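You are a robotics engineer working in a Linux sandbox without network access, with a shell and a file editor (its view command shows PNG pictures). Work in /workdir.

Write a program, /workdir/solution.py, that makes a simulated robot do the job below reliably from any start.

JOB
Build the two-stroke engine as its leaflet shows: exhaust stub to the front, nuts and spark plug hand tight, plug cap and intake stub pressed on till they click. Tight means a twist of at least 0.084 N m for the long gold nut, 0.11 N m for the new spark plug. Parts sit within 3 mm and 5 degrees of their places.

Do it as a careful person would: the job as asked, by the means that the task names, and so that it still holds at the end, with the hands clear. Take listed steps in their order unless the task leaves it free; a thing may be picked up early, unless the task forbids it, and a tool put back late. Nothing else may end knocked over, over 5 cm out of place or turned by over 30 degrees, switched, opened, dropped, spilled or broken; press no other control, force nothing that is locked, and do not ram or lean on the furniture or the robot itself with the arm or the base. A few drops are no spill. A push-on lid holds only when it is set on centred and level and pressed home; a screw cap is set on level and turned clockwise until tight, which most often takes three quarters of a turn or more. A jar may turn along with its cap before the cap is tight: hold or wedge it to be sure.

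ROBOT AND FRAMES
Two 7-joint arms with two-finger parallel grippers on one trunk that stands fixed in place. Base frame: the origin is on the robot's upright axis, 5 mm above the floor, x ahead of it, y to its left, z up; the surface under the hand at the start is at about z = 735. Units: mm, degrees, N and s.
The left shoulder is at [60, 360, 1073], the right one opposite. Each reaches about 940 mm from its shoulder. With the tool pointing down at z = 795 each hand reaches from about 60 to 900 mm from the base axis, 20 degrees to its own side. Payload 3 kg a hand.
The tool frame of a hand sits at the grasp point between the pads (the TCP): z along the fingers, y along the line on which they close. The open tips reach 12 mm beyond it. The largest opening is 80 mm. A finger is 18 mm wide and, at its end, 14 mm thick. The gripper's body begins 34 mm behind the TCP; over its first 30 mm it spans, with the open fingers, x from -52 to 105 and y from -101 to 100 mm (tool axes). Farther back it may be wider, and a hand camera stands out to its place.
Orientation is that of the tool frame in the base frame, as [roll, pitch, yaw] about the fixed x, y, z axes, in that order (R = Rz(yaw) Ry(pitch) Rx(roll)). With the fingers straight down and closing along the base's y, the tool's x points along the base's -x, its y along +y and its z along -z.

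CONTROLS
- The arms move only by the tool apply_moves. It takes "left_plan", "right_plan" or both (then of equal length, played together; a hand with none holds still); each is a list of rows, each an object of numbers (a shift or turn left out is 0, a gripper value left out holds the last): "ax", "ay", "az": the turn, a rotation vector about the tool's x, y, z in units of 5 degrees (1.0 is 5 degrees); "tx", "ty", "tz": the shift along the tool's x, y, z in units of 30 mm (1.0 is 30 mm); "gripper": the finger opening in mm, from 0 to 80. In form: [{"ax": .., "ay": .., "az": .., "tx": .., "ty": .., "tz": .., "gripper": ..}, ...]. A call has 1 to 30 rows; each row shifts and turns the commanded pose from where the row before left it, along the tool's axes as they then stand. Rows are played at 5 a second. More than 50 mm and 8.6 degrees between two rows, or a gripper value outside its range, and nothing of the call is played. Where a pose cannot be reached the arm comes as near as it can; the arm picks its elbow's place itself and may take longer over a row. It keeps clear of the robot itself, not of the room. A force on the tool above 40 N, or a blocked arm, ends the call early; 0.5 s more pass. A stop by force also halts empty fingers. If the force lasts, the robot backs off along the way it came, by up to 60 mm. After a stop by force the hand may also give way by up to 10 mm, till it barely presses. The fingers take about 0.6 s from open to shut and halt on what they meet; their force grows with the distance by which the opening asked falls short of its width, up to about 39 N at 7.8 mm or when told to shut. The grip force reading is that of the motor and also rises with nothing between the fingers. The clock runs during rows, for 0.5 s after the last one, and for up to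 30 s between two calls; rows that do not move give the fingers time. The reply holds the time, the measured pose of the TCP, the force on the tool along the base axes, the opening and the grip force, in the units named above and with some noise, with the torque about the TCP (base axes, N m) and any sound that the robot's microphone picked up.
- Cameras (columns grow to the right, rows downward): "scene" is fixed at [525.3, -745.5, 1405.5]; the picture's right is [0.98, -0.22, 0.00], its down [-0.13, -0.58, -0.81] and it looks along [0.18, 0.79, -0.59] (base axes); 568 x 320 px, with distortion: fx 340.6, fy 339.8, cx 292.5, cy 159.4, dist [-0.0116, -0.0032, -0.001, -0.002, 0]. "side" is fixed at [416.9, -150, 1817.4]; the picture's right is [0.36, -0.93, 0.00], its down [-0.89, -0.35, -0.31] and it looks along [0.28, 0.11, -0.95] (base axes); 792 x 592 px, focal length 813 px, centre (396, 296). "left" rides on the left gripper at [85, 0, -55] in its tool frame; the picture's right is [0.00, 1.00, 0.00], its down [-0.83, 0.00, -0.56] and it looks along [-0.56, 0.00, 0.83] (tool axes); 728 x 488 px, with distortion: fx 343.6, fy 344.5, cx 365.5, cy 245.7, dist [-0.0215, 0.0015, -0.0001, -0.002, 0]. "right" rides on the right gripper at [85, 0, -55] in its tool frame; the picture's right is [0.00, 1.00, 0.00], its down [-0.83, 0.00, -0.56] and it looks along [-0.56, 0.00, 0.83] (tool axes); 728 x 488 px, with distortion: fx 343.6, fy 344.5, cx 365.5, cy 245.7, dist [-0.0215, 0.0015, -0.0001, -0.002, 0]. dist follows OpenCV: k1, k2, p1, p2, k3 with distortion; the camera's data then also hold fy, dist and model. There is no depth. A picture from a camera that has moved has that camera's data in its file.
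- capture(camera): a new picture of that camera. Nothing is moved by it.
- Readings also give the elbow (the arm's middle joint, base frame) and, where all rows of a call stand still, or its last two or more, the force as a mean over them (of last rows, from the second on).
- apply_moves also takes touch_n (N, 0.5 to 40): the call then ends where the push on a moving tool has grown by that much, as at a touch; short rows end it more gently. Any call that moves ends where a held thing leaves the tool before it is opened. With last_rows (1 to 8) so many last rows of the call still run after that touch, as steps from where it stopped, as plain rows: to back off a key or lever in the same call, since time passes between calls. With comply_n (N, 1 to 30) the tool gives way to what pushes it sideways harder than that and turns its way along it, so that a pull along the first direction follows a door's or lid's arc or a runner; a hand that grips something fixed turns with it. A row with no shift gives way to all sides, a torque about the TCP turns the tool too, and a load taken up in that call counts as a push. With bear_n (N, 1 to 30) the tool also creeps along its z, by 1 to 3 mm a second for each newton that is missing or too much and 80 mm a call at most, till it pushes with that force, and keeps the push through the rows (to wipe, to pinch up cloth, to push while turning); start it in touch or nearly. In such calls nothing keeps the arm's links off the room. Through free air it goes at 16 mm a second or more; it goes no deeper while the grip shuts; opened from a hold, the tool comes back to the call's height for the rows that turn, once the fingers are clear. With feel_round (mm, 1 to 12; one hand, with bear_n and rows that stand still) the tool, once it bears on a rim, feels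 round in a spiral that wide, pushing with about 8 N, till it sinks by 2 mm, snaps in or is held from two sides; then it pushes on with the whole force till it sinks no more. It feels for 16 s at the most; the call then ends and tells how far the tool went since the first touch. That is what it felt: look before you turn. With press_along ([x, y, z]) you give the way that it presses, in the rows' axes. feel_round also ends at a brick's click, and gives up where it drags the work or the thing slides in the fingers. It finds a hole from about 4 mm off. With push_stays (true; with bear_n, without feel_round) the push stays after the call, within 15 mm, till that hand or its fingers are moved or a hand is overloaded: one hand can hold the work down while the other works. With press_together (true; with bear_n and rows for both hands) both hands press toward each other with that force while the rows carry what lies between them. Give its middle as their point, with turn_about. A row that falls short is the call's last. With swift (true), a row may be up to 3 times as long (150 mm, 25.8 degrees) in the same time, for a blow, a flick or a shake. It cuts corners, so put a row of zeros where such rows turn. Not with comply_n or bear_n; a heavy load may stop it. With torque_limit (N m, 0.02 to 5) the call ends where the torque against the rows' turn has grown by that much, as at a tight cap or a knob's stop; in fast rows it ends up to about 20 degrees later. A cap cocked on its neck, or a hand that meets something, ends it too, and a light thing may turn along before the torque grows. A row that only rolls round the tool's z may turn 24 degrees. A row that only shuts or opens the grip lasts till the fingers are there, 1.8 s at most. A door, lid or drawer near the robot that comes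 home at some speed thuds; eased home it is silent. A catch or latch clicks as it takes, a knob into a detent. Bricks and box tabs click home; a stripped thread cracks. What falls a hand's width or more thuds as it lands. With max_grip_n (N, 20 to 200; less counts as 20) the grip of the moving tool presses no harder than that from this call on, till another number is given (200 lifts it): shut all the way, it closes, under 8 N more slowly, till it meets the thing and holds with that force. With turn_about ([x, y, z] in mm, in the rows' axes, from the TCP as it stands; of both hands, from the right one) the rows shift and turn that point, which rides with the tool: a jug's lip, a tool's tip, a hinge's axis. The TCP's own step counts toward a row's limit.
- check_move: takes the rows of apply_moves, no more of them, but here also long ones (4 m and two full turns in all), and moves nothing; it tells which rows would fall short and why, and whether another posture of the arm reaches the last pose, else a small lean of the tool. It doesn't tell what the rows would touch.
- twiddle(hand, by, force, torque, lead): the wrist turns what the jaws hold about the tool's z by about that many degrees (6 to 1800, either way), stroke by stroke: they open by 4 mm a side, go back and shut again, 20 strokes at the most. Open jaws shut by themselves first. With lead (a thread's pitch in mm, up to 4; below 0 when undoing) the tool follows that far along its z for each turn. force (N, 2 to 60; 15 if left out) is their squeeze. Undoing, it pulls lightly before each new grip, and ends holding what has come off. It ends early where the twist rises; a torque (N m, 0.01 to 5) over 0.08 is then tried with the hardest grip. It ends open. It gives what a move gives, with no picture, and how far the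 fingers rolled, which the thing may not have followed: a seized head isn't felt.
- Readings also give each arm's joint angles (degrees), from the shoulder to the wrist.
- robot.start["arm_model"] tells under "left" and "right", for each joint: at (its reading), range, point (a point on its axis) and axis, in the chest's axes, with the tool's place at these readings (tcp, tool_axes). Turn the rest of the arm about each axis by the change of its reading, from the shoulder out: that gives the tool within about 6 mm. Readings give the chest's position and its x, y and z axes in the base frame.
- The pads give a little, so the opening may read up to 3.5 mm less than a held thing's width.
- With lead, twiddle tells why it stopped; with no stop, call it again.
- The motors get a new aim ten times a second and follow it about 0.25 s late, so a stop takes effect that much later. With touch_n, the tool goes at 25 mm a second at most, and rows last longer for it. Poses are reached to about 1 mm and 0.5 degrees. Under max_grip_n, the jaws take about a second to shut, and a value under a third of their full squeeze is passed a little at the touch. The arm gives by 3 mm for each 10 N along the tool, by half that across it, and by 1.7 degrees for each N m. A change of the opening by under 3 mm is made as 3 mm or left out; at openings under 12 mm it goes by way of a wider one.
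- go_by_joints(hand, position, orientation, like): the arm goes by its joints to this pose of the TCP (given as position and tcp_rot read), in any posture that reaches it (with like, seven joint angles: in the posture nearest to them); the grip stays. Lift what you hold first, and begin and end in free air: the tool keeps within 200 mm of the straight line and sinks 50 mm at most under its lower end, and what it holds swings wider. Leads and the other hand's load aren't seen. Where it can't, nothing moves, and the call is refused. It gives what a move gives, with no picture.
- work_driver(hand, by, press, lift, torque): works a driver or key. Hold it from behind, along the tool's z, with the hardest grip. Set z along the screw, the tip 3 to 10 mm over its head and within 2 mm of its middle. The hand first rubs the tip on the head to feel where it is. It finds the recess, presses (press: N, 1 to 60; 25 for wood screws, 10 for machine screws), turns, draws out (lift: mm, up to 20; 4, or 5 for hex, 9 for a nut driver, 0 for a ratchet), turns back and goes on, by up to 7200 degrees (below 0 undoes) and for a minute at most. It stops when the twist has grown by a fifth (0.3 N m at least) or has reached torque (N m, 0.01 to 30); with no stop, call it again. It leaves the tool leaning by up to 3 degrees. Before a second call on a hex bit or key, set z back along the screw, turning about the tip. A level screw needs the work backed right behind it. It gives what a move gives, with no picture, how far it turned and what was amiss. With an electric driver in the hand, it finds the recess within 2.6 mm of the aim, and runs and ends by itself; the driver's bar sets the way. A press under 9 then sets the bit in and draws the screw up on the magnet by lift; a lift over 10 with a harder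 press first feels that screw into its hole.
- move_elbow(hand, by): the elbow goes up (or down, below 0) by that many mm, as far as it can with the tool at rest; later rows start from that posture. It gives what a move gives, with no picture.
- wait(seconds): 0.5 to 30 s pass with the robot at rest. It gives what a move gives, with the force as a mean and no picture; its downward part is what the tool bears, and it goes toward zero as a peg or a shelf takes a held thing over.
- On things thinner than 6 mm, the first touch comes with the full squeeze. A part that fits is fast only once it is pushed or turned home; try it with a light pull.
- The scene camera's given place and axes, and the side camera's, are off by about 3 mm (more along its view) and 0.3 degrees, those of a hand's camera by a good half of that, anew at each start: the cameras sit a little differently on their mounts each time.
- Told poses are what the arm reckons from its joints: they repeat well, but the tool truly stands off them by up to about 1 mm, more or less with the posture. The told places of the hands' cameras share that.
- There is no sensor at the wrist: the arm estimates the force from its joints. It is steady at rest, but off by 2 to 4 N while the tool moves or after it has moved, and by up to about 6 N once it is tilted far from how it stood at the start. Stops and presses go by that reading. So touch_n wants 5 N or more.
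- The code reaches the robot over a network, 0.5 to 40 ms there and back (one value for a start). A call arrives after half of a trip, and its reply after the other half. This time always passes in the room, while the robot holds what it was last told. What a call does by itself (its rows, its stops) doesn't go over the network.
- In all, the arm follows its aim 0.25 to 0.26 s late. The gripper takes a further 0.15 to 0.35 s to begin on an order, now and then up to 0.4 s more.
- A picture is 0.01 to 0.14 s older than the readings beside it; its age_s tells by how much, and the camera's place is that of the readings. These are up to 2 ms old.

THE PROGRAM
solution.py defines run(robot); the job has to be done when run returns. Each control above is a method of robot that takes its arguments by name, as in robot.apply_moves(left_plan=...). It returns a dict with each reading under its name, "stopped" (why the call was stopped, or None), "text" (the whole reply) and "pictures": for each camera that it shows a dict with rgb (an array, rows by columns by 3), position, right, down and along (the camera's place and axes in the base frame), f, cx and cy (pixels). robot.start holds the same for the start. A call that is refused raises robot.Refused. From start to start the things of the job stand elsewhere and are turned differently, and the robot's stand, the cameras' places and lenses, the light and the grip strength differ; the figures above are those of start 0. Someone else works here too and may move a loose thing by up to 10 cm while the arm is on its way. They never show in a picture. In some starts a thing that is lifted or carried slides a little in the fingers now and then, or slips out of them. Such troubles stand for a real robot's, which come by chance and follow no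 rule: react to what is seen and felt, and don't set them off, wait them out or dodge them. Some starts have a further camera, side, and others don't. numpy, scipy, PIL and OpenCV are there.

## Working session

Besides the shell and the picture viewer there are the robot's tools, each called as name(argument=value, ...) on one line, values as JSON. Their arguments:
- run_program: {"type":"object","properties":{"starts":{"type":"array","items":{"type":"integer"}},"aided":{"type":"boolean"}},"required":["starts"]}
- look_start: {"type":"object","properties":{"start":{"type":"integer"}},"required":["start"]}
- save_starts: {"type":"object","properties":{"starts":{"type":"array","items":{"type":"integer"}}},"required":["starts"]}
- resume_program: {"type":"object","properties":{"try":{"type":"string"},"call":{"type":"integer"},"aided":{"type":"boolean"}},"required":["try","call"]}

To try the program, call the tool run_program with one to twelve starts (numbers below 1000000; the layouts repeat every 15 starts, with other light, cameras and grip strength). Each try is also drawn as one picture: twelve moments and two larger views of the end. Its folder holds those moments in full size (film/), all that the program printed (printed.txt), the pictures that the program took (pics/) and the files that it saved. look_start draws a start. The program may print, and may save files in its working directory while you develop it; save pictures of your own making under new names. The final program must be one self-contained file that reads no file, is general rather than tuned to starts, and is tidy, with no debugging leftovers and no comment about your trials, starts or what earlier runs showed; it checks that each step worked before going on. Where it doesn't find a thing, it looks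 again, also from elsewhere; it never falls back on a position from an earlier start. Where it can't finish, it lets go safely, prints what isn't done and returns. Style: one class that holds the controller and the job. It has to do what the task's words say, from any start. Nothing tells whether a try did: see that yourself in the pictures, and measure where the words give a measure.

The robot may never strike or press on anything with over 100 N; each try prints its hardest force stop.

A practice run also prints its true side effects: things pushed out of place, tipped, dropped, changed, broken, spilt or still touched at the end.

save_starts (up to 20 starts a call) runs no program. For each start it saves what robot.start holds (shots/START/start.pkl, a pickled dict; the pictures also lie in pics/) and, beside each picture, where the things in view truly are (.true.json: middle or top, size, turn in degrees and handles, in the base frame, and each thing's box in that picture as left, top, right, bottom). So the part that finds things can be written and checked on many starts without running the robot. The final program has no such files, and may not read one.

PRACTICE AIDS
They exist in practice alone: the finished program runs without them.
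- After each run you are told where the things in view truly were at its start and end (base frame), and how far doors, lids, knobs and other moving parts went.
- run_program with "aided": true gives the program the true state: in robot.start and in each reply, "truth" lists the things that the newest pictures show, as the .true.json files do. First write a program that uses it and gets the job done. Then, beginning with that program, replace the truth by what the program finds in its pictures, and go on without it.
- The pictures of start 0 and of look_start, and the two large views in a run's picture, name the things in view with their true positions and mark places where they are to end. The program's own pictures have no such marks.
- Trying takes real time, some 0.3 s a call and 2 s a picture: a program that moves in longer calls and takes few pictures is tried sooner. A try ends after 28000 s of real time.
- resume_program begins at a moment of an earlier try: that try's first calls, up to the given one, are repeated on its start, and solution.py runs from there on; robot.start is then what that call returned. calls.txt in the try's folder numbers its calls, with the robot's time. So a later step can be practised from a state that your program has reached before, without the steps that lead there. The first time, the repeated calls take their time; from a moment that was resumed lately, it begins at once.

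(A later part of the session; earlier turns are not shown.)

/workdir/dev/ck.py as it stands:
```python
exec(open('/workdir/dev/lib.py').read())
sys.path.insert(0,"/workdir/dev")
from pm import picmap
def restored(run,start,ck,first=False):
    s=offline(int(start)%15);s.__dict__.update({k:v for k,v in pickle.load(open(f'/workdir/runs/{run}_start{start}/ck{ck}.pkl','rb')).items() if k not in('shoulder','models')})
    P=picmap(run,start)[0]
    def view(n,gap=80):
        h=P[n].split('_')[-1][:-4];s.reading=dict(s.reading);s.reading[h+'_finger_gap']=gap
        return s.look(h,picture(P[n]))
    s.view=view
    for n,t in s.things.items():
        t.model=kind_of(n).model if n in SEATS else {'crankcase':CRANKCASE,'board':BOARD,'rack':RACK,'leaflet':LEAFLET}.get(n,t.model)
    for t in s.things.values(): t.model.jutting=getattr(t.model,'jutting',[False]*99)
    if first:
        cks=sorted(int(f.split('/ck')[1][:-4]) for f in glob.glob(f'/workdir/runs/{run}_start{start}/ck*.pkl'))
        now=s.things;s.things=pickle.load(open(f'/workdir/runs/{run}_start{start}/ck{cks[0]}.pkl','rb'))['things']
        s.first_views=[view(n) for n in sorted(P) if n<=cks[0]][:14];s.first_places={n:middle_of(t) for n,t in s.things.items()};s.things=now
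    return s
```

```bash
cd /workdir && cat src/30_vision.py; cat src/00_head.py
```

```text
# ------------------------------------------------------------------ vision

FLOORS = ("bench", "crankcase", "board", "rack")    # the things with a wide, plain top on which a part may land
NOTHING = Record(model=None, score=0.0)


def make_view(picture, mount):
    """A picture with its camera. The told place is corrected by the camera's mount and by the arm's own error."""
    told = np.eye(4)
    u, _, vt = np.linalg.svd(np.array([picture["right"], picture["down"], picture["along"]], float).T)
    told[:3, :3], told[:3, 3] = u @ vt, picture["position"]
    rgb = np.asarray(picture["rgb"], np.uint8)
    return Record(rgb=rgb, smooth=cv2.GaussianBlur(rgb.astype(np.float32), (0, 0), 0.6), told=told, mount=mount,
                  sway=guess(None, np.eye(4), [0.35, 0.35, 0.35, 0.04, 0.04, 0.04]),
                  focal=np.array([picture["f"], picture.get("fy", picture["f"])], float),
                  centre=np.array([picture["cx"], picture["cy"]], float) - 0.5,
                  dist=np.array(picture.get("dist", np.zeros(5)), float), blockers=[])


def camera_of(view):
    return view.told @ view.mount.frame @ view.sway.frame


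def to_pixels(view, seen):
    """Pixels of points that are given in the camera's frame."""
    depth = np.maximum(seen[..., 2], 1.0)
    x, y = np.clip(seen[..., 0] / depth, -1.8, 1.8), np.clip(seen[..., 1] / depth, -1.8, 1.8)
    k1, k2, p1, p2, k3 = view.dist
    r2 = x * x + y * y
    radial = 1 + r2 * (k1 + r2 * (k2 + r2 * k3))
    bent = np.stack([x * radial + 2 * p1 * x * y + p2 * (r2 + 2 * x * x),
                     y * radial + p1 * (r2 + 2 * y * y) + 2 * p2 * x * y], -1)
    return bent * view.focal + view.centre


def project(view, points):
    return to_pixels(view, carry(inverse(camera_of(view)), points))


def in_picture(view, pixels, border=3):
    rows, columns = view.rgb.shape[:2]
    return ((pixels > border) & (pixels < np.array([columns, rows]) - 1 - border)).all(-1)


def sample(image, pixels):
    pixels = pixels.astype(np.float32)
    return cv2.remap(image, pixels[..., 0], pixels[..., 1], cv2.INTER_LINEAR, borderMode=cv2.BORDER_REPLICATE)


def blocked(view, points, but=()):
    """Which points lie behind the fingers or behind a thing that stood there when the picture was taken."""
    hidden = np.zeros(len(points), bool)
    eye = camera_of(view)[:3, 3]
    rays = unit(points - eye)
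    for name, model, frame in view.blockers:
        if name in but:
            continue
        towards = carry(frame, model.middle) - eye
        near = towards @ towards - (rays @ towards) ** 2 < (model.radius + 1) ** 2
        if near.any():
            back = inverse(frame)
            hidden[near] |= hidden_by(model.solids, carry(back, points[near]), carry(back, eye),
                                      0.6 if name == "fingers" else -0.4)
    return hidden


def frame_in(view, thing):
    """Where a thing was in the room for a view; a held thing's frame is kept relative to the tool."""
    return view.tool @ thing.frame if thing.held else thing.frame


def visible_edges(view, thing):
    """The thing's edge points that show in a view, with their pixels and the picture's edge normals."""
    frame = frame_in(view, thing)
    to_camera = inverse(camera_of(view)) @ frame
    eye = inverse(to_camera)[:3, 3]
    points, tangents = edges_from(thing.model, eye)
    pixels = to_pixels(view, carry(to_camera, points))
    keep = in_picture(view, pixels) & (np.abs((unit(points - eye) * tangents).sum(1)) < 0.97)
    keep[keep] = ~hidden_by(thing.model.solids, points[keep], eye)
    keep[keep] = ~blocked(view, carry(frame, points[keep]), but=thing.names)
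    points, pixels = points[keep], pixels[keep]
    along = unit(to_pixels(view, carry(to_camera, points + 0.05 * tangents[keep])) - pixels)
    return points, pixels, np.c_[-along[:, 1], along[:, 0]]


def find_edges(view, thing, reach):
    """For each visible edge point, the three strongest picture edges within reach pixels across it."""
    points, pixels, normals = visible_edges(view, thing)
    if len(points) < 6:
        return None
    steps = np.arange(-reach - 1.5, reach + 1.6, 0.5)
    across = pixels[:, None] + steps[:, None] * normals[:, None]
    along = np.c_[normals[:, 1], -normals[:, 0]][:, None]
    lanes = np.sqrt([sample(view.smooth, across + k * along) + 30 for k in (-1.0, 0.0, 1.0)])
    slope = 24 * np.sqrt(((lanes[:, :, 2:] - lanes[:, :, :-2]).mean(0) ** 2).mean(2))
    askew = 12 * np.sqrt(((lanes[2] - lanes[0]) ** 2).mean(2))[:, 2:-2]
    before, middle, after = slope[:, :-2], slope[:, 1:-1], slope[:, 2:]
    peaks = np.where((middle > before) & (middle >= after) & (middle > np.maximum(EDGE_FLOOR, 1.7 * askew)), middle, 0)
    peaks[peaks < 0.35 * maximum_filter1d(peaks, 11, axis=1)] = 0
    exact = steps[2:-2] + 0.25 * (after - before) / np.maximum(2 * middle - before - after, 1e-6)
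    best = np.argsort(-peaks, 1)[:, :3]
    strength = np.take_along_axis(peaks, best, 1)
    offsets = np.where(strength > 0, np.take_along_axis(exact, best, 1), 1e3)
    return Record(view=view, thing=thing, points=points, pixels=pixels, normals=normals,
                  offsets=offsets, trust=strength / (strength + 2 * EDGE_FLOOR))


def edge_terms(match, scale):
    """Misses in pixels, their weights, and their derivatives by the thing's pose and by the camera's mount."""
    to_camera = inverse(camera_of(match.view)) @ frame_in(match.view, match.thing)
    seen = carry(to_camera, match.points)
    moved = ((to_pixels(match.view, seen) - match.pixels) * match.normals).sum(1)
    misses = match.offsets - moved[:, None]
    weights = match.trust / (1 + (misses / scale) ** 2) ** 2
    rows, choice = np.arange(len(seen)), weights.argmax(1)
    pull = match.normals * match.view.focal / seen[:, 2:]
    pull = np.c_[pull, -(pull * seen[:, :2]).sum(1) / seen[:, 2]]
    local = pull @ to_camera[:3, :3]
    return (misses[rows, choice], weights[rows, choice],
            np.c_[local, np.radians(np.cross(match.points, local))],
            -np.c_[pull, np.radians(np.cross(seen, pull))])


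def fit(things, views, reaches=(6, 3, 2), mounts=()):
    """Slide the things (and the given camera mounts) till their edges lie on the pictures' edges.

    Each is drawn toward its `expected` frame within its `slack` (mm and degrees, along its `axes`).
    Sets each thing's `score`: the share of its visible edges that was found.
    """
    unknowns = list(things) + list(mounts)
    column = {id(item): 6 * i for i, item in enumerate(unknowns)}
    matches = []
    for reach in reaches:
        matches = [m for view in views for thing in things if (m := find_edges(view, thing, reach))]
        for scale in np.geomspace(reach * 0.8, max(0.8, reach * 0.3), 5):
            normal, right = np.zeros((6 * len(unknowns),) * 2), np.zeros(6 * len(unknowns))
            for match in matches:
                misses, weights, by_thing, by_mount = edge_terms(match, scale)
                slots = column[id(match.thing)] + np.arange(6)
                for mount in (match.view.mount, match.view.sway):
                    if id(mount) in column:
                        slots = np.r_[slots, column[id(mount)] + np.arange(6)]
                        by_thing = np.c_[by_thing, by_mount]
                weighted = by_thing.T * weights / PIXEL_NOISE ** 2
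                normal[np.ix_(slots, slots)] += weighted @ by_thing
                right[slots] += weighted @ misses
            for item in unknowns:
                slots = column[id(item)] + np.arange(6)
                off = inverse(item.axes) @ inverse(item.expected) @ item.frame @ item.axes
                turn, lever = item.axes[:3, :3].T, np.radians(np.cross(item.axes[:3, 3], np.eye(3)))
                change = np.block([[turn, turn @ lever], [0 * turn, turn]]) / item.slack[:, None]
                normal[np.ix_(slots, slots)] += change.T @ change
                right[slots] -= change.T @ (np.r_[off[:3, 3], rotvec(off)] / item.slack)
            steps = np.linalg.solve(normal, right).reshape(-1, 6)
            for item, step in zip(unknowns, steps):
                item.frame = item.frame @ twist(step[:3], step[3:])
    for thing in things:
        found = [np.clip(2 - np.abs(edge_terms(m, 0.8)[0]) / 0.8, 0, 1) for m in matches if m.thing is thing]
        thing.seen = sum(map(len, found))
        thing.score = np.concatenate(found).mean() if found else 0.0


def colour_of(view, frame, radius, name):
    """The logarithms of the colour on a circle, a flat ring's thickness over a frame; NaN if that is hidden."""
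    rim = outline(hole(AXIS, radius, 0), radius / 6)[0]
    points = carry(frame, np.c_[rim, np.full(len(rim), 2.2)])
    points = points[in_picture(view, project(view, points)) & ~blocked(view, points, [name])]
    if len(points) < 6:
        return np.full(3, np.nan)
    return np.log(np.median(sample(view.smooth, project(view, points)[None])[0], 0) + 8)


def odd_pixels(view, name):
    """How much each pixel stands out from the open surface that it lies on; NaN where other known things show."""
    surfaces = np.zeros(view.rgb.shape[:2], np.uint8)
    blocks = [(carry(frame, points), FLOORS.index(other) if i == 0 and other in FLOORS else None)
              for other, model, frame in view.blockers if other != name for i, points in enumerate(model.skins)]
    for points, floor in sorted(blocks, key=lambda block: block[0][:, 2].max()):
        for value, some in [(255, points)] + [(floor, points[points[:, 2] > points[:, 2].max() - 1])] * bool(floor):
            cv2.fillConvexPoly(surfaces, cv2.convexHull(np.round(project(view, some)).astype(np.int32)), value)
    surfaces[cv2.morphologyEx(surfaces, cv2.MORPH_GRADIENT, np.ones((5, 5))) > 0] = 255
    colours, odd = np.log(view.smooth + 12), np.full(surfaces.shape, np.nan)
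    for surface in (surfaces == value for value in np.unique(surfaces[surfaces < 255])):
        usual = overall = np.median(colours[surface], 0)
        for size in (121, 61, 61):
            change = colours - usual
            change = np.abs(change.mean(2)) / 0.45 + np.ptp(change, axis=2) / 0.2
            weights = surface / (1 + change ** 2)
            usual = ((cv2.blur(colours * weights[..., None], (size, size)) + 1e-4 * overall)
                     / (cv2.blur(weights, (size, size)) + 1e-4)[..., None])
        odd[surface] = np.clip(change[surface] - 0.5, 0, 1)
    return odd


def oddness_in(views, name):
    """A function that tells for points, from 0 to 1, how much the named part or something unknown shows at them."""
    maps = [np.pad(odd_pixels(view, name), 1, constant_values=np.nan) for view in views]

    def oddness(points):
        pixels = [np.clip(project(view, points) + 1.5, 0, np.array(odd.shape[::-1]) - 1).astype(int)
                  for view, odd in zip(views, maps)]
        values = np.reshape([odd[at[..., 1], at[..., 0]] for odd, at in zip(maps, pixels)], (-1, *points.shape[:-1]))
        return (np.nansum(values, 0) + 0.06) / (np.isfinite(values).sum(0) + 0.4)

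    return oddness


def guess(model, frame, slack, names=(), held=False, axes=None):
    """A thing, or a camera mount, that is thought to be at a frame, give or take the slack."""
    return Record(model=model, frame=frame, expected=frame, slack=np.array(slack, float), names=names, held=held,
                  axes=np.eye(4) if axes is None else axes, score=0.0, seen=0)


def resting(model, frame, slack, names=()):
    """A guess whose slack runs along the room's axes, about the thing's middle."""
    return guess(model, frame, slack, names, axes=inverse(frame) @ twist(carry(frame, model.middle)))


def merit_of(thing):
    return thing.score * thing.seen / (thing.seen + 30)


def evidence_for(thing):
    return (thing.score - 0.45) * thing.seen


def middle_of(thing):
    return carry(thing.frame, thing.model.middle)


def rescored(thing, oddness):
    """Favours a fit that stands out from what is round it, and one that rests level."""
    inside = carry(thing.frame, thing.model.skin)
    around = inside + unit((inside - middle_of(thing)) * [1, 1, 0]) * (6 + 0.4 * thing.model.radius)
    thing.score += 0.5 * min(oddness(inside).mean() - 0.7 * oddness(around).mean(), 0.55) - 0.13 - thing.slack[3] / 100
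    return thing


def best_apart(things, count):
    """So many of the best fits, each at a place of its own."""
    best = []
    for thing in sorted(things, key=merit_of, reverse=True):
        if all(norm(middle_of(thing) - middle_of(other)) > thing.model.radius / 2 for other in best):
            best.append(thing)
    return best[:count]


def best_views(views, thing, count):
    """The views that show a thing from nearest by and most from above."""
    middle, ranked = carry(thing.frame, thing.model.middle), []
    for view in views:
        ray = view.told[:3, 3] - middle
        before = middle + unit(ray) * (thing.model.radius + 3)
        if in_picture(view, project(view, middle), 12) and not blocked(view, before[None], thing.names)[0]:
            ranked.append((norm(ray) / (0.5 + unit(ray)[2]), view))
    return [view for _, view in sorted(ranked, key=lambda entry: entry[0])[:count]]


def edge_field(views, grid, height):
    """The views' edges on a level grid, as mean vectors of their doubled direction."""
    total, count = np.zeros(grid.shape, np.float32), np.full(grid.shape[:2] + (1,), 0.5, np.float32)
    rough = np.dstack([cv2.resize(grid, None, fx=0.125, fy=0.125), np.full(np.array(grid.shape[:2]) // 8, height)])
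    for view in views:
        pixels = project(view, rough)
        shown = in_picture(view, pixels) & (unit(view.told[:3, 3] - rough)[..., 2] > 0.45)
        shown[shown] = ~blocked(view, rough[shown])
        if not shown.any():
            continue
        pixels = cv2.resize(pixels.astype(np.float32), None, fx=8, fy=8)
        shown = cv2.resize(shown.astype(np.float32), None, fx=8, fy=8)[..., None]
        flat = cv2.GaussianBlur(np.sqrt(sample(view.rgb, pixels) + np.float32(30)), (0, 0), 0.7)
        gx, gy = cv2.Scharr(flat, -1, 1, 0, scale=0.43), cv2.Scharr(flat, -1, 0, 1, scale=0.43)
        xx, yy, xy = (cv2.transform(product, np.ones((1, 3))) for product in (gx * gx, gy * gy, gx * gy))
        floor = 2 * EDGE_FLOOR ** 2 + 0.3 * cv2.blur(xx + yy, (5, 5))
        total += np.dstack([xx - yy, 2 * xy]) * (shown / (xx + yy + floor)[..., None])
        count += shown
    return total / count


def sightings(model, frames, views, centre, half, cell, most):
    """The likeliest poses of a shape within half mm of a centre: one of the frames, shifted level."""
    xs, ys = (middle + cell * np.arange(-8 * int(reach / cell / 8 + 2), 8 * int(reach / cell / 8 + 2))
              for middle, reach in zip(centre, np.add(half, model.radius)))
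    grid = np.dstack(np.meshgrid(xs, ys))
    fields, size = {}, int((model.radius + norm(model.middle)) / cell) + 2
    best, which = np.zeros(grid.shape[:2], np.float32), np.zeros(grid.shape[:2], int)
    for index, frame in enumerate(frames):
        eye = carry(inverse(frame), frame[:3, 3] + 3000 * UP)
        points, tangents = edges_from(model, eye)
        tangents = tangents @ frame[:3, :3].T
        keep = (np.abs(tangents[:, 2]) < 0.8) & ~hidden_by(model.solids, points, eye)
        levels = np.round(carry(frame, points)[:, 2] / 3)
        keep &= (levels[:, None] == levels[keep]).mean(1) > 0.07
        points, levels, (tx, ty) = carry(frame, points[keep]), levels[keep], unit(tangents[keep, :2]).T
        facing = (ty - 1j * tx) ** 2
        lengthwise = (facing * facing.sum().conjugate()).real > 0
        cells, scores = np.round(points[:, 1::-1] / cell).astype(int) + size, []
        for group in (lengthwise == value for value in np.unique(lengthwise)):
            scores.append(np.zeros(grid.shape[:2], np.float32))
            for level in np.unique(levels[group]):
                if level not in fields:
                    fields[level] = cv2.split(edge_field(views, grid, points[levels == level, 2].mean()))
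                chosen = group & (levels == level)
                for field, weights in zip(fields[level], (facing.real, facing.imag)):
                    kernel = np.zeros((2 * size + 1,) * 2, np.float32)
                    np.add.at(kernel, tuple(cells[chosen].T), weights[chosen] / group.sum())
                    scores[-1] += cv2.filter2D(field, -1, kernel, borderType=cv2.BORDER_CONSTANT)
        score = np.sqrt(np.maximum(scores[0], 0) * np.maximum(scores[-1], 0))
        which[score > best] = index
        best = np.maximum(best, score)
    peaks = (best == cv2.dilate(best, np.ones((7, 7)))) & (best > 0.1) & (np.abs(grid - centre) <= half).all(2)
    order = np.argsort(-best[peaks])[:most]
    return [(score, shifted(frames[index], (*place, 0)))
            for score, index, place in zip(best[peaks][order], which[peaks][order], grid[peaks][order])]


"""Builds the two-stroke engine from its leaflet with two arms and their hand cameras."""

import re
from contextlib import suppress
from functools import lru_cache, partial
from itertools import product
from types import SimpleNamespace as Record

import cv2
import numpy as np
from numpy.linalg import norm
from scipy.ndimage import map_coordinates, maximum_filter1d
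from scipy.spatial import ConvexHull, KDTree
from scipy.spatial.transform import Rotation

EDGE_FLOOR = 2.5        # weakest edge that counts, in grey levels a pixel
PIXEL_NOISE = 0.5
SURE = 0.7              # the share of its edges that has to show for a thing to count as found at a glance
FOUND = 0.55            # the share that will do at a closer look
PRESENT = 0.45          # the share that will do where the thing is known to have been
LIKELY = 0.35           # the share that makes a place worth a closer look
LEVEL, ASLANT = 0.02, 6.0   # the degrees by which a fit may tip a part that rests level, or that leans on something
SNUG, HAND_TIGHT = 0.14, 0.2    # twists in N m; the job asks for 0.084 on the nuts and 0.11 on the plug
CLICKS = {"click", "snap"}
HANDS = ("left", "right")
SIDE = {"left": 1.0, "right": -1.0}
```

```bash
cd /workdir && cat dev/f0.py; cat dev/lib.py; ls dev; cat dev/devmix.py
```

```text
exec(open('/workdir/dev/ck.py').read())
def falls(*runs):
    F=[]
    for run in runs:
      for d in sorted(glob.glob(f'/workdir/runs/{run}_start*')):
        st=d.split('start')[1];P=sorted(picmap(run,st)[0])
        for l in open(d+'/log.txt'):
            if m:=re.match(r'CHECKPOINT search (.*) call (\d+)',l):
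                ck=int(m[2]);f=Record(run=run,st=st,name=m[1],ck=ck,far=[c for c in P if c>ck][:3],close=[],true=None,id=f'{m[1].split()[0]} {run[1:]}:{st}:{ck}',found=None);F.append(f)
            if m:=re.match(r'FALLEN .* true (.*) found (\[.*?\]|None)',l):
                T=eval(m[1]);f.true=T[0] if T else None;f.found=None if m[2]=='None' else np.array(m[2][1:-1].split(),float)
            if m:=re.match(r'CLOSE #(\d+)',l): f.close=[c for c in P if f.far[-1]<c<=int(m[1])][-2:]
    return F
def around(v,p,r,size=150,text='',things=()):
    c=project(v,np.array(p,float));k=size/2/(r*v.focal[0]/carry(inverse(v.told),p)[2])
    M=np.array([[-k,0,size/2+k*c[0]],[0,-k,size/2+k*c[1]]]);im=cv2.warpAffine(v.rgb[...,::-1].copy(),M,(size,size),flags=cv2.INTER_CUBIC);im=(255*(im/255.)**.75).astype(np.uint8)
    for t in things:
        if m:=find_edges(v,t,2):
            for q,o in zip(m.pixels,np.abs(edge_terms(m,.8)[0])<.8): cv2.circle(im,tuple(np.round((M@[*q,1])*8).astype(int)),5,(0,255,0) if o else (255,0,255),-1,cv2.LINE_AA,3)
    cv2.putText(im,text,(2,11),0,.38,(0,255,255),1);return im
import glob,json,sys,os,pickle
_src=''.join(open(f).read() for f in sorted(glob.glob('/workdir/src/*.py')))
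open('/tmp/_all.py','w').write(_src)
exec(compile(_src,'/tmp/_all.py','exec'))
np.set_printoptions(precision=2,suppress=True,linewidth=180)
CAM_IN_TOOL=np.array([[0,-0.828,-0.5607,85],[1,0,0,0],[0,-0.5607,0.828,-55],[0,0,0,1.]])
def tilt_of(frame):
    return np.degrees(np.arccos(np.clip(frame[2, 2], -1, 1)))


def new_mount(): return guess(None,np.eye(4),[2,2,3,.25,.25,.25])
def loadview(path,mounts,gap=80):
    p=json.load(open(path.replace('.png','.json')));p['rgb']=cv2.imread(path)[:,:,::-1].copy()
    key=(path.split('/pics')[0],path.split('_')[-1][:-4])
    v=make_view(p,mounts.setdefault(key,new_mount()));v.path=path
    if key[1] in('left','right'):
        v.tool=v.told@inverse(CAM_IN_TOOL); v.blockers.append(('fingers',fingers_at(gap),v.tool))
    return v
def draw(view,things,sc=3,pad=25,reach=2,maxw=900):
    ms=[m for t in things if (m:=find_edges(view,t,reach))]
    if not ms: return np.zeros((10,10,3),np.uint8)
    px=np.vstack([m.pixels for m in ms]);H,W=view.rgb.shape[:2]
    x0,y0=np.maximum(px.min(0)-pad,0).astype(int);x1,y1=np.minimum(px.max(0)+pad,[W,H]).astype(int)
    sc=min(sc,maxw/max(x1-x0,y1-y0))
    im=cv2.resize(view.rgb[y0:y1,x0:x1,::-1],None,fx=sc,fy=sc,interpolation=cv2.INTER_CUBIC)
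    im=(255*(im/255.)**0.75).astype(np.uint8)
    for m in ms:
        ok=np.abs(edge_terms(m,0.8)[0])<0.8
        for p,o in zip(m.pixels,ok):
            cv2.circle(im,tuple(np.round((((p-[x0,y0]+.5)*sc-.5)*8)).astype(int)),9,(0,255,0) if o else (255,0,255),-1,cv2.LINE_AA,3)
    return im[::-1,::-1].copy()
def montage(name,ims,cols=3):
    rows=[]
    for k in range(0,len(ims),cols):
        r=ims[k:k+cols];H=max(m.shape[0] for m in r)
        rows.append(np.hstack([np.pad(m,((0,H-m.shape[0]),(0,4),(0,0))) for m in r]))
    W=max(r.shape[1] for r in rows)
    cv2.imwrite(f'/workdir/view/{name}.png',np.vstack([np.pad(r,((0,4),(0,W-r.shape[1]),(0,0))) for r in rows]))
def show(t): return f'{t.frame[:3,3]} yaw {yaw_of(t.frame):.2f} tilt {tilt_of(t.frame):.2f} score {t.score:.2f} n {t.seen}'
def fitdims(build,dims,free,thing,views,reaches=(3,2,2),mounts=(),others=()):
    """joint refinement of the pose and of the free dimensions"""
    for reach in reaches:
      for it in range(3):
        thing.model=build(Record(**dims))
        fit([thing]+list(others),views,(reach,),mounts)
        n=len(free)+6;A=np.diag(np.r_[1/thing.slack**2,np.ones(len(free))*0.3]);b=np.zeros(n)
        alts=[build(Record(**{**dims,k:dims[k]+1e-4})) for k in free]
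        for v in views:
            m=find_edges(v,thing,reach)
            if not m: continue
            miss,w,J,_=edge_terms(m,max(0.8,reach*0.4))
            eye=inverse(inverse(camera_of(v))@frame_in(v,thing))[:3,3]
            P=edges_from(thing.model,eye)[0]
            idx=np.argmin(((m.points[:,None]-P[None])**2).sum(2),1)
            D=[]
            for a in alts:
                Q=edges_from(a,eye)[0]
                D.append(((Q-P)[idx]*J[:,:3]).sum(1)/1e-4 if Q.shape==P.shape else 0*miss)
            J=np.c_[J,np.array(D).T];A+=(J.T*w*4)@J;b+=(J.T*w*4)@miss
        s=np.linalg.solve(A,b);thing.frame=thing.frame@twist(s[:3],s[3:6])
        for k,d in zip(free,s[6:]): dims[k]+=float(d)
    thing.model=build(Record(**dims));fit([thing]+list(others),views,(2,),mounts)
    print({k:round(float(dims[k]),2) for k in free}); print(show(thing))
import time
def rundir(i): return f'/workdir/runs/013_start{i}' if i<12 else f'/workdir/runs/014_start{i}'
def picture(path):
    p=json.load(open(path.replace('.png','.json')));p['rgb']=cv2.imread(path)[:,:,::-1].copy();return p
def offline(i):
    s=EngineBuilder(Record(start=pickle.load(open(f'/workdir/shots/{i}/start.pkl','rb'))));s.read_start()
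    s.tour=lambda h:[s.look(h,picture(f)) for f in sorted(glob.glob(rundir(i)+f'/pics/*_{h}.png'))[1:]]
    s.truth=json.load(open(rundir(i)+'/truth.json'))
    return s
def calibrated(i):
    s=offline(i);things,s.mounts,sw=pickle.load(open(f'/tmp/cal{i}.pkl','rb'));s.things=things;s.bench=things['crankcase'].frame[2,3]
    V=[s.look(h,s.robot.start['pictures'][h]) for h in HANDS]+s.tour('left')+s.tour('right')
    for v,w in zip(V,sw): v.sway=w
    return s,V
cam.py
ck.py
crop.py
d1.py
d2.py
devmix.py
e1.py
e2.py
e3.py
ed.py
end.py
engines.pkl
f0.py
f1.py
f2.py
f3.py
f4.py
f5.py
f6.py
f7.py
f8.py
fall.py
g1.py
g2.py
g3.py
g4.py
g5.py
g6.py
g7.py
g8.py
h0.py
h1.py
h2.py
h3.py
holds.py
j1.py
lg.sh
lib.py
lows.py
m1.py
m2.py
m3.py
mk.sh
mont.py
opt.py
p2.py
p3.py
p4.py
p5.py
pm.py
r.py
r1.py
r2.py
r3.py
s1.py
s9.py
seg.sh
sh.py
slips.py
slips2.py
summ.py
t9.py
u1.py
u2.py
u3.py
u4.py
v1.py
v2.py
v3.py
world0.pkl
world1.pkl
world10.pkl
world11.pkl
world12.pkl
world13.pkl
world14.pkl
world2.pkl
world3.pkl
world4.pkl
world5.pkl
world6.pkl
world7.pkl
world8.pkl
world9.pkl
x1.py
x2.py
x3.py
x4.py
x5.py
x6.py
xbase.py
y1.py
y2.py
y3.py
y4.py
z.py

import pickle, time, json, os, traceback
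np.set_printoptions(precision=2, suppress=True, linewidth=200)
_LOG = open('log.txt', 'w', buffering=1)
def log(*a): print(*a, file=_LOG)
def tilt_of(frame):
    return np.degrees(np.arccos(np.clip(frame[2, 2], -1, 1)))


def fs(f): return f'{f[:3,3]} r{rotvec(f)}'
def show(t): return f'{t.frame[:3,3]} yaw {yaw_of(t.frame):.2f} tilt {tilt_of(t.frame):.2f} score {t.score:.2f} n {t.seen}'
class Dev(EngineBuilder):
    ncall = 0; truth = (); verbose = True
    def call(self, control, **a):
        r = super().call(control, **a); self.ncall += 1
        if r.get('truth'): self.truth = r['truth']
        if control == 'capture': self.pic = r['text'].strip(); return r
        h = a.get('hand') or ('left' if 'left_plan' in a else 'right')
        ex = [t[:330] for t in r['text'].split('\n') if not t.startswith(('left_', 'right_', 'clock', 'chest', 'right joints', 'left joints', 'stops so far', 'hardest press'))]
        opt = {k: v for k, v in a.items() if not k.endswith('_plan') and k not in ('hand', 'position', 'orientation', 'like')}
        if control == 'go_by_joints': log(f'  #{self.ncall} joints {h}', np.round(a['like']), np.round(np.array(r[h + '_joint angles']) - a['like']))
        if ex or (self.verbose and opt and list(opt)!=['touch_n']):
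            log(f'  #{self.ncall} {control} {h} {opt} p{r.get(h+"_position")} F{r.get(h+"_force")} gap {r.get(h+"_finger_gap")}/{r.get(h+"_finger_force")}', ' | '.join(ex).replace("the force on the tool changed by as much as was asked; the commanded pose now lies on the row's line, as far along as the tool got", 'TOUCH'))
        return r
    def tr(self, word):
        return [(t['centre'], t['yaw'], t['tilt']) for t in self.truth if word in t['name']]
    def save(self, tag):
        log(f'CHECKPOINT {tag} call {self.ncall} clock {self.reading["clock"]}')
        pickle.dump({k: v for k, v in self.__dict__.items() if k not in ('robot', 'reading', 'first_views')}, open(f'ck{self.ncall}.pkl', 'wb'))
    def restore(self, path):
        self.__dict__.update(pickle.load(open(path, 'rb')))
        for n, t in self.things.items(): t.model = kind_of(n).model if n in SEATS else CRANKCASE if n == 'crankcase' else FIXTURES[n][0]
```

```bash
cd /workdir && cat src/20_parts.py; grep -h "spot #" runs/0{34,37,39,41,42}_*/log.txt | grep -v False | awk '{print}' | grep -E "dowel|nut|washer" | head -80
```

```text
# ------------------------------------------------------------------- parts
# Sizes in mm. Each part's origin is the middle of its foot. The crankcase's origin is on the bench
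# under the piston, with x toward the intake and y to the back; fitted parts share those axes.

DECK, INTAKE, STUD_TOP = 92.0, 70.0, 197.0
STUDS = [(-28.0, 28.0), (28.0, -28.0), (28.0, 28.0), (-28.0, -28.0)]
PLAIN_STUDS, DOWEL_STUDS = STUDS[:2], STUDS[2:]
POCKET = (82.0, 0.0)
PEGS = (-75, -25, 25, 75)

CRANKCASE = shape(
    [prism(rect(109.7, 61, 25.05), 0, 0, 7.8, "t"),
     prism(rect(31.35, 31.45), 9.6, DECK - 6, DECK, "t"),
     prism(rect(33, 36), 0, 8, 30, ""),
     prism(rect(41, 39), 0, 30, DECK - 6, ""),
     prism(rect(18, 47), 0, 31, 68, ""),
     prism(rect(8, 60), 0, 42, 58, ""),
     prism(rect(36.05, 26.1, 74.05), 0, 26, INTAKE, "t"),
     prism(rect(5, 30, 86), 0, 8, 26, ""),
     prism(AXIS, 19.7, DECK + 12, DECK + 47, "s"),
     prism(AXIS, 12, DECK, DECK + 12, ""),
     hole(AXIS, 19.55, DECK),
     hole(rect(13.8, 11.8, *POCKET), 0, INTAKE)]
    + [hole(stud, 6.1, DECK) for stud in DOWEL_STUDS]
    + [prism(stud, 3.15, DECK, STUD_TOP - 18, "s") for stud in STUDS]
    + [prism(stud, 3.45, STUD_TOP - 18, STUD_TOP - 1.5, "s") for stud in STUDS]
    + [prism((x, y), 5.5, 7.8, 12, "") for x in (-74, 124) for y in (-51, 51)], 3)

BOARD = shape([prism(rect(104.8, 119.8), 0, 0, 14, "t"),
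               prism(rect(26, 22, -68, 85.2), 0, 14, 29.7, "t"), hole(rect(14.3, 12, -68, 85.2), 0, 29.7),
               hole((25, 20), 11.9, 14.5), prism((72, 75), 4.5, 14, 22, "")]
              + [prism((x, y), 3, 14, top, "") for x in PEGS for y, top in ((-92, 19), (-40, 28))], 4)
RACK = shape([prism(rect(50, 100), 0, 0, 5.6, "t")] + [prism(rect(2.5, 100, x), 0, 6, 15.6, "") for x in (-25, 25)]
             + [hole((0, y), 20.85, 17.6) for y in (-55, 55)], 4)
LEAFLET = shape([hole(rect(210, 155, 0, 155), 0, 0)]
                + [prism(rect(210, 5, 0, y), 0, -3, 0, "") for y in range(5, 310, 10)], 6)
TOWER = shape([prism(rect(45, 45), 0, DECK, STUD_TOP + 8), prism(AXIS, 11, DECK, 254)], 20)    # the built engine
BEHIND_CRANKCASE = shape([prism(rect(330, 90, 0, 340), 0, 0, 280, "")], 20)     # kept clear till the leaflet is found


def gasket_shape(dowel_hole):
    return shape([prism(AXIS, 32, 0, 2, "t"), hole(AXIS, 20.85, 2)]
                 + [prism(stud, 10.5, 0, 2, "t") for stud in STUDS]
                 + [hole(stud, 4.3, 2) for stud in PLAIN_STUDS]
                 + [hole(stud, dowel_hole, 2) for stud in DOWEL_STUDS], 2)


BASE_GASKET, HEAD_GASKET = gasket_shape(6.1), gasket_shape(4.3)
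DOWEL = shape([prism(AXIS, 5.4, 0.35, 14.65, "tbs"), hole(AXIS, 3.8, 14.8), hole(AXIS, 3.8, 0.2)], 1)
FIN = rect(30.5, 28.6), 14.1
BARREL = shape([prism(*FIN, 0.3, 61.3, "t"), prism(AXIS, 27.9, 0, 62, "tb"), prism(rect(15, 8, 0, -53), 0, 11, 41, "")]
               + [prism(stud, 9.4, 0, 62, "tb") for stud in STUDS]
               + [prism(0.75 * np.array(stud), 7, 0, 62, "") for stud in STUDS]
               + [hole(place, radius, z) for z in (0, 62)
                  for place, radius in zip([AXIS, *STUDS], (20.4, 4.27, 4.27, 6.07, 6.07))], 2)
BARREL = with_edges(BARREL, twist((0, -61.6, 26), (90, 0, 0)), 1,
                    [hole(AXIS, 16.6, 0), hole(AXIS, 16.6, -4.7), hole(AXIS, 9, 0)])       # the exhaust stub
BARREL = with_edges(BARREL, np.eye(4), 8, [hole(*FIN, low + thick) for low in (0.3, *np.linspace(12.2, 58.9, 6))
                                           for thick in (0, 2.4)])
HEAD = shape([prism(rect(31.4, 30.4), 12.5, 0, 9.5, "t"), prism(AXIS, 13.5, 9, 25.7, "t"), hole(AXIS, 7.45, 25.5)]
             + [prism(stud, 8.8, 9, 26.1, "t") for stud in STUDS] + [hole(stud, 4.27, 26.1) for stud in STUDS]
             + [prism(rect(1.45, 37.9, x), 0, 9, 25.6, "t") for x in (-15.5, 15.5)]
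             + [prism(rect(1.45, 28, x), 0, 9, 25.6, "t") for x in (-42.45, 42.45)]
             + [prism(rect(1.2, 14, 0, y), 0, 9, 24.6, "t") for y in (-27, 27)], 2)
WASHER = shape([prism(AXIS, 8.45, 0.6, 2.4, "tb"), hole(AXIS, 4.1, 2.4), hole(AXIS, 4.1, 0.6)], 1)
NUT = shape([prism(hexagon(13), 0, 0, 18, "tbs"), hole(AXIS, 3.83, 18), hole(AXIS, 3.83, 0)], 1)
PLUG = shape([prism(AXIS, 3, 0, 1.4, ""), prism(AXIS, 6.75, 1.4, 12.2, "bs"), prism(AXIS, 9.7, 12.2, 16.3, "b"),
              prism(hexagon(20.8), 0, 16.3, 26.5, "tbs"), prism(AXIS, 5.55, 26.5, 55, "ts"),
              prism(AXIS, 2.95, 55, 63, "s"), prism(AXIS, 2, 63, 65, "")], 1)
CAP = shape([prism(AXIS, 10.3, 0, 42.5, "bs"), prism(AXIS, 8.6, 42.5, 45.5, "t")], 1.5)
REED = shape([prism(rect(14.9, 11.85), 6.1, 24.5, 33, "tb"), hole(AXIS, 9.1, 33),
              prism(rect(12.8, 11), 0, 18.8, 24.5, "s"), prism(rect(12.8, 6.5), 0, 9.6, 18.8, ""),
              prism(rect(12.8, 2), 0, 0, 9.6, "")], 1.5)
REED = with_taper(REED, rect(12.8, 2), rect(12.8, 11), 18.8)
STUB = shape([prism(AXIS, 8.4, 0, 6, ""), prism(AXIS, 16.85, 6, 9, "tb"),
              prism(AXIS, 12.9, 9, 37, "t"), prism(AXIS, 13.55, 25.2, 33.4, "tbs"), hole(AXIS, 9.35, 37)], 1.5)

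DOWN = np.diag([-1.0, 1.0, -1.0, 1.0])
PAD, TIP, PAD_HALF = 5.0, 12.2, 8.8     # from the TCP to the pads' best spot and to their ends; half their width
PAD_SPOT = twist((0, 0, PAD))

# Points that lie so deep under the hand's and the arm's surface that no stud can pass between them unnoticed.
PALM_DEPTH, ARM_DEPTH = 3, 7
PALM = skin([prism(rect(18, 100), 0, -100, -37), prism([(10, 0), (0, 75), (-10, 0), (0, -75)], 18, -100, -78),
             prism(rect(14, 13, -35), 0, -77, -45), prism(rect(14, 11, 90), 0, -79, -48),
             prism(rect(28, 4, 47), 0, -97, -63)], 9)
FLANGES = {hand: skin([prism([(22, 0), (5, 72), (-5, 72), (-22, 0)] * np.array(side), 20, -147, -110)], 14)
           for hand, side in SIDE.items()}
WRIST = skin([prism(AXIS, 38, -76, 100), prism([(0, -17), (0, 17), (-108, 25), (-108, 20)], 20, -44, 44)], 14)
FOREARM = skin([prism([(0, 0), (-110, 0)], 46, 30, 100), prism([(0, 0), (-110, 0)], 39, 100, 124),
                prism([(-90, 0), (-150, 0)], 47, -15, 100), prism([(-190, 0), (-330, 0)], 48, -48, 75)], 14)


@lru_cache(maxsize=None)
def fingers_at(gap):
    """The fingers in the tool's frame at an opening."""
    parts = [prism(rect(wide, (far - near) / 2, 0, side * (gap + near + far) / 2), 0, low, high)
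             for wide, near, far, low, high in ((PAD_HALF, 0, 13.5, -5.2, TIP), (10, 8, 20, -16, -5.2),
                                                (10.5, 11, 27, -34, -16)) for side in (1, -1)]
    fingers = shape(parts, 20)
    fingers.skin = np.vstack([skin(parts[:2], 4), skin(parts[2:], 7)])
    return fingers


def plumb_in(tool):
    """The frame between the pads whose z runs the way that a held part would sink."""
    return twist((0, 0, PAD + 2), (0, np.degrees(np.arctan2(-tool[2, 0], -tool[2, 2])), 0))


 spot #48 dowel 1 [796.27 193.84 735.58] yaw 0.00 tilt 0.00 score 0.75 n 392
 spot #48 dowel 2 [818.89 152.1  735.57] yaw -0.00 tilt 0.00 score 0.74 n 394
 spot #377 washer 4 [ 497.91 -125.79  735.59] yaw -0.00 tilt 0.00 score 0.93 n 333
 spot #49 dowel 1 [524.83  99.83 745.61] yaw 0.00 tilt 0.00 score 0.78 n 422
 spot #49 dowel 2 [ 636.36 -286.15  745.5 ] yaw -0.00 tilt 0.00 score 0.75 n 392
 spot #57 dowel 1 [811.51  96.48 746.54] yaw 0.00 tilt 0.00 score 0.80 n 393
 spot #57 dowel 2 [783.29 168.09 746.48] yaw -0.00 tilt 0.00 score 0.75 n 392
 spot #58 dowel 1 [504.05 240.77 739.46] yaw -0.00 tilt 0.00 score 0.76 n 421
 spot #58 dowel 2 [828.36 211.52 739.37] yaw -0.00 tilt 0.00 score 0.77 n 397
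 spot #320 washer 1 [645.18  93.61 753.65] yaw 0.00 tilt 0.00 score 0.89 n 334
 spot #52 dowel 1 [ 541.39 -140.71  735.8 ] yaw 0.00 tilt 0.00 score 0.77 n 422
 spot #86 dowel 2 [ 533.81 -110.64  737.06] yaw 9.43 tilt 1.56 score 0.75 n 209
 spot #56 dowel 1 [788.35  65.95 740.16] yaw 0.00 tilt 0.00 score 0.81 n 391
 spot #56 dowel 2 [850.85  37.27 740.11] yaw -0.00 tilt 0.00 score 0.79 n 392
 spot #50 dowel 1 [ 711.99 -135.5   753.03] yaw -0.00 tilt 0.00 score 0.90 n 387
 spot #57 dowel 2 [ 826.58 -193.9   746.16] yaw -5.56 tilt 0.01 score 0.89 n 195
 spot #194 dowel 2 [577.49 -28.71 746.4 ] yaw -8.50 tilt 0.01 score 0.94 n 192
 spot #49 dowel 1 [801.19 -75.13 732.57] yaw -0.00 tilt 0.00 score 0.77 n 381
 spot #49 dowel 2 [814.92 -37.35 732.62] yaw -0.00 tilt 0.00 score 0.77 n 391
 spot #103 dowel 1 [ 801.05 -155.77  732.93] yaw -0.00 tilt 0.00 score 0.78 n 318
 spot #48 dowel 1 [ 490.51 -172.41  740.55] yaw -0.00 tilt 0.00 score 0.79 n 394
 spot #55 dowel 2 [ 749.07 -408.71  741.77] yaw -12.71 tilt 0.41 score 0.90 n 193
 spot #49 dowel 1 [533.12 -99.6  743.8 ] yaw 0.00 tilt 0.00 score 0.71 n 423
 spot #56 dowel 2 [561.03  33.98 749.47] yaw -128.76 tilt 90.04 score 0.86 n 206
 spot #54 dowel 1 [782.03 155.08 735.28] yaw -0.00 tilt 0.00 score 0.72 n 415
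 spot #54 dowel 2 [762.88 -50.33 735.22] yaw 0.00 tilt 0.00 score 0.71 n 393
 spot #55 dowel 1 [ 835.3  -404.47  738.92] yaw -0.00 tilt 0.00 score 0.74 n 392
 spot #65 dowel 2 [ 943.67 -316.17  738.54] yaw 0.00 tilt 0.00 score 0.86 n 211
 spot #55 dowel 1 [775.85  82.44 737.02] yaw -0.00 tilt 0.00 score 0.80 n 392
 spot #62 dowel 2 [ 752.18 -339.81  737.2 ] yaw -0.21 tilt 0.00 score 0.96 n 211
 spot #467 nut 1 [630.8   54.46 745.84] yaw 114.52 tilt 0.06 score 0.88 n 336
 spot #55 dowel 1 [536.91 -32.13 749.78] yaw -0.00 tilt 0.00 score 0.75 n 420
 spot #55 dowel 2 [751.21 -29.93 749.59] yaw 0.00 tilt 0.00 score 0.79 n 394
 spot #69 dowel 1 [ 597.29 -367.34  740.85] yaw -4.48 tilt 0.00 score 0.90 n 195
 spot #109 dowel 2 [877.94 451.67 749.85] yaw -159.82 tilt 89.70 score 0.61 n 199
 spot #50 dowel 1 [796.83 193.3  747.4 ] yaw 0.00 tilt 0.00 score 0.73 n 392
 spot #50 dowel 2 [819.35 151.67 747.39] yaw -0.00 tilt 0.00 score 0.73 n 394
 spot #49 dowel 1 [524.9   99.74 738.74] yaw 0.00 tilt 0.00 score 0.73 n 412
 spot #49 dowel 2 [ 636.06 -286.15  738.66] yaw -0.00 tilt 0.00 score 0.76 n 392
 spot #48 dowel 1 [811.99  96.23 736.77] yaw 0.00 tilt 0.00 score 0.76 n 371
 spot #48 dowel 2 [784.02 168.03 736.6 ] yaw 0.00 tilt 0.00 score 0.70 n 393
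 spot #68 dowel 1 [740.41 122.7  736.79] yaw 0.00 tilt 0.00 score 0.78 n 317
 spot #58 dowel 1 [504.12 241.01 747.63] yaw -0.00 tilt 0.00 score 0.76 n 421
 spot #58 dowel 2 [828.45 211.81 747.41] yaw -0.00 tilt 0.00 score 0.79 n 399
 spot #54 dowel 1 [ 541.23 -141.56  735.99] yaw -0.00 tilt 0.00 score 0.75 n 422
 spot #62 dowel 2 [ 534.13 -111.58  736.26] yaw 4.45 tilt 0.04 score 0.85 n 205
 spot #61 dowel 1 [ 777.78 -396.52  740.65] yaw 3.61 tilt 0.00 score 0.95 n 192
 spot #69 dowel 2 [ 597.17 -367.54  740.32] yaw -14.06 tilt 0.00 score 0.92 n 190
 spot #54 dowel 1 [788.15  66.46 745.31] yaw -0.00 tilt 0.00 score 0.72 n 393
 spot #54 dowel 2 [850.72  37.91 745.28] yaw -0.00 tilt 0.00 score 0.74 n 393
 spot #253 dowel 2 [535.78  27.58 750.54] yaw -161.56 tilt 90.00 score 0.86 n 205
 spot #56 dowel 1 [ 826.88 -193.15  744.66] yaw 0.00 tilt 0.00 score 0.79 n 422
 spot #56 dowel 2 [ 711.56 -134.75  752.48] yaw -0.00 tilt 0.00 score 0.89 n 393
 spot #190 dowel 2 [ 636.8  -287.    752.16] yaw -29.97 tilt 0.15 score 0.50 n 105
 spot #279 dowel 2 [ 352.41 -773.14  750.03] yaw -95.16 tilt 90.00 score 0.59 n 203
 spot #338 dowel 2 [ 352.11 -758.22  753.44] yaw -3.40 tilt 86.97 score 0.73 n 206
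 spot #446 dowel 2 [587.68  -5.99 750.08] yaw 91.59 tilt 89.98 score 0.77 n 192
 spot #48 dowel 1 [801.84 -73.9  734.74] yaw 0.00 tilt 0.00 score 0.82 n 378
 spot #48 dowel 2 [815.46 -36.1  734.79] yaw -0.00 tilt 0.00 score 0.82 n 392
 spot #56 dowel 1 [ 490.02 -171.8   735.98] yaw -14.69 tilt 0.00 score 0.85 n 210
 spot #64 dowel 2 [ 749.61 -407.36  735.83] yaw 12.33 tilt 0.00 score 0.92 n 209
 spot #55 dowel 1 [532.69 -99.58 737.5 ] yaw 0.00 tilt 0.00 score 0.72 n 423
 spot #62 dowel 2 [561.03  34.78 742.66] yaw 81.56 tilt 89.96 score 0.96 n 205
 spot #54 dowel 1 [763.39 -50.21 746.71] yaw 0.00 tilt 0.00 score 0.72 n 393
 spot #54 dowel 1 [ 835.58 -403.84  731.24] yaw 0.00 tilt 0.00 score 0.73 n 393
 spot #64 dowel 2 [ 944.02 -315.1   731.19] yaw -3.37 tilt 0.00 score 0.94 n 211
 spot #467 washer 1 [ 714.57 -198.24  755.1 ] yaw 9.90 tilt 3.22 score 0.99 n 228
 spot #54 dowel 1 [ 751.59 -339.89  740.06] yaw 0.00 tilt 0.00 score 0.72 n 393
 spot #54 dowel 2 [776.32  81.82 739.88] yaw 0.00 tilt 0.00 score 0.76 n 391
 spot #52 dowel 1 [536.71 -32.69 749.37] yaw -0.00 tilt 0.00 score 0.77 n 421
 spot #52 dowel 2 [750.94 -30.57 749.25] yaw -0.00 tilt 0.00 score 0.79 n 394
 spot #170 dowel 2 [537.05 -32.84 754.5 ] yaw -54.19 tilt 90.00 score 0.83 n 205
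 spot #54 dowel 1 [763.44 -50.19 746.78] yaw 0.00 tilt 0.00 score 0.70 n 393
 spot #67 dowel 2 [782.62 155.6  746.55] yaw 15.13 tilt 0.07 score 0.92 n 211
 spot #213 dowel 2 [782.8  155.06 746.92] yaw -13.18 tilt 0.01 score 0.99 n 210
 spot #472 washer 3 [610.14 -92.81 747.  ] yaw 0.00 tilt 0.00 score 0.91 n 344
 spot #61 dowel 1 [ 777.78 -396.68  744.36] yaw -8.47 tilt 0.00 score 0.96 n 209
 spot #69 dowel 2 [ 597.31 -367.66  744.53] yaw -5.85 tilt 0.00 score 0.87 n 209
 spot #50 dowel 1 [796.28 193.9  740.8 ] yaw 0.00 tilt 0.00 score 0.70 n 391
 spot #59 dowel 2 [818.85 152.13 741.21] yaw -3.47 tilt 0.09 score 0.86 n 209
```

```bash
cd /workdir && cat dev/ck.py; cat dev/u4.py; cat dev/f2.py; cat dev/f1.py
```

```text
exec(open('/workdir/dev/lib.py').read())
sys.path.insert(0,"/workdir/dev")
from pm import picmap
def restored(run,start,ck,first=False):
    s=offline(int(start)%15);s.__dict__.update({k:v for k,v in pickle.load(open(f'/workdir/runs/{run}_start{start}/ck{ck}.pkl','rb')).items() if k not in('shoulder','models')})
    P=picmap(run,start)[0]
    def view(n,gap=80):
        h=P[n].split('_')[-1][:-4];s.reading=dict(s.reading);s.reading[h+'_finger_gap']=gap
        return s.look(h,picture(P[n]))
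    s.view=view
    for n,t in s.things.items():
        t.model=kind_of(n).model if n in SEATS else {'crankcase':CRANKCASE,'board':BOARD,'rack':RACK,'leaflet':LEAFLET}.get(n,t.model)
    for t in s.things.values(): t.model.jutting=getattr(t.model,'jutting',[False]*99)
    if first:
        cks=sorted(int(f.split('/ck')[1][:-4]) for f in glob.glob(f'/workdir/runs/{run}_start{start}/ck*.pkl'))
        now=s.things;s.things=pickle.load(open(f'/workdir/runs/{run}_start{start}/ck{cks[0]}.pkl','rb'))['things']
        s.first_views=[view(n) for n in sorted(P) if n<=cks[0]][:14];s.first_places={n:middle_of(t) for n,t in s.things.items()};s.things=now
    return s
exec(open('/workdir/dev/f0.py').read())
s=restored('047','251',149);c=s.things['crankcase'].frame;ims=[]
for n in ['156_right','198_right','205_right']:
    v=s.look('right',picture(f'/workdir/runs/047_start251/pics/{n}.png'))
    g=np.dstack(np.mgrid[-70:-10:.125,-55:55:.125]);P=project(v,carry(c,np.dstack([g,np.full(g.shape[:2],7.8)]).reshape(-1,3))).reshape(*g.shape).astype('f4')
    im=cv2.remap(v.rgb[...,::-1].copy(),P[...,0],P[...,1],cv2.INTER_CUBIC);im=np.uint8(255*(im/255.)**.5)
    for x in (-50,-40,-30,-20): cv2.line(im,(0,(x+70)*8),(60,(x+70)*8),(0,255,255));cv2.putText(im,str(x),(62,(x+70)*8),0,.5,(0,255,255))
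    for y in range(-40,41,10): cv2.line(im,((y+55)*8,0),((y+55)*8,20),(0,255,255));cv2.putText(im,str(y),((y+55)*8,32),0,.5,(0,255,255))
    ims.append(im[:400])
montage('a',ims,1)
exec(open('/workdir/dev/f0.py').read())
from multiprocessing import Pool
def job(f):
    s=restored(f.run,f.st,f.ck);s.things={k:t for k,t in s.things.items()};part=kind_of(f.name);V=[s.view(c) for c in f.far];t0=time.time();mid=carry(f.frame,part.model.middle)
    tt=resting(part.model,f.frame,[1,1,1,1,1,1],(f.name,));v=best_views(V,tt,4)
    if not v: return '',True
    c=s.missing[f.name][:2];half=np.maximum(190,np.abs(mid[:2]-c)+20);D=lambda t:norm(middle_of(t)-mid);tol=max(6,part.model.radius/3)
    L=list(s.unclaimed(f.name,s.level_fits(f.name,V,c,half)));r=f'{f.id} z{mid[2]-s.bench:.0f} t{f.true[2]} {len(v)}v '
    for t in L:
        if t.score>SURE and t.seen>len(t.model.points) and abs(t.frame[2,2])>.9999: return r+f'SURE {t.score:.2f}@{D(t):.0f}',D(t)<3
    T=s.likeliest(f.name,L,V,c,half,4);r+=' '.join(f'{t.score:.2f}@{D(t):.0f}' for t in T);G=[t for t in T if D(t)<tol]
    if not G: return r+' MISS',False
    ok=G[0] is T[0] and T[0].score>.6
    if f.close:
        t=G[0];W=[s.view(k) for k in f.close];B=s.likeliest(f.name,[s.match(f.name,t.frame,W,(8,4,2),*t.slack[2:4])],W,middle_of(t)[:2],[t.model.radius+15]*2,1)
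        r+=' close '+' '.join(f'{t.score:.2f}@{D(t):.0f}' for t in B);ok=ok and bool(B) and B[0].score>.62 and D(B[0])<3
    return r+f' {time.time()-t0:.0f}s',ok
F=[f for f in pickle.load(open('/tmp/falls.pkl','rb')) if f.frame is not None and re.search(sys.argv[1],f.id)]
with Pool(2) as p: R=p.map(job,F,1)
print(len(R),sum(o for r,o in R))
for r,o in sorted(R):
    if not o: print(r)
# true frames of the fallen parts by brute force -> /tmp/falls.pkl
exec(open('/workdir/dev/f0.py').read())
from multiprocessing import Pool
def job(f):
    s=restored(f.run,f.st,f.ck);part=kind_of(f.name);f.frame=None
    if not f.true or f.true[0][2]<700: return f
    V=[s.view(c) for c in f.close+f.far];T=[];tilt=f.true[2];flat=tilt<3 or tilt>177
    for yaw,spin in product([0] if flat else range(0,360,15),[0] if part.period==ROUND else (0,20,40) if part.period==60 else range(0,part.period,8) if flat else [None]):
        fr=pose(*f.true[0],yaw)@twist(turn=(0,tilt,0))
        if spin is None: spin=min(range(360),key=lambda a:abs(wrap(yaw_of(fr@pose(yaw=a))-f.true[1])))
        t=resting(part.model,fr@pose(yaw=spin)@twist(-part.model.middle),[1,1,1,2,2,3],(f.name,));v=best_views(V,t,3);fit([t],v,(6,3,2));T.append(t)
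    t=max(T,key=lambda t:t.score*t.seen/(t.seen+30));f.score=t.score
    if t.score>.42: f.frame=t.frame
    return f
with Pool(2) as p: F=p.map(job,falls(*sys.argv[1:]),2)
pickle.dump(F,open('/tmp/falls.pkl','wb'));print([(f.id,round(f.score,2)) for f in F if hasattr(f,'score') and f.score<.6])
```

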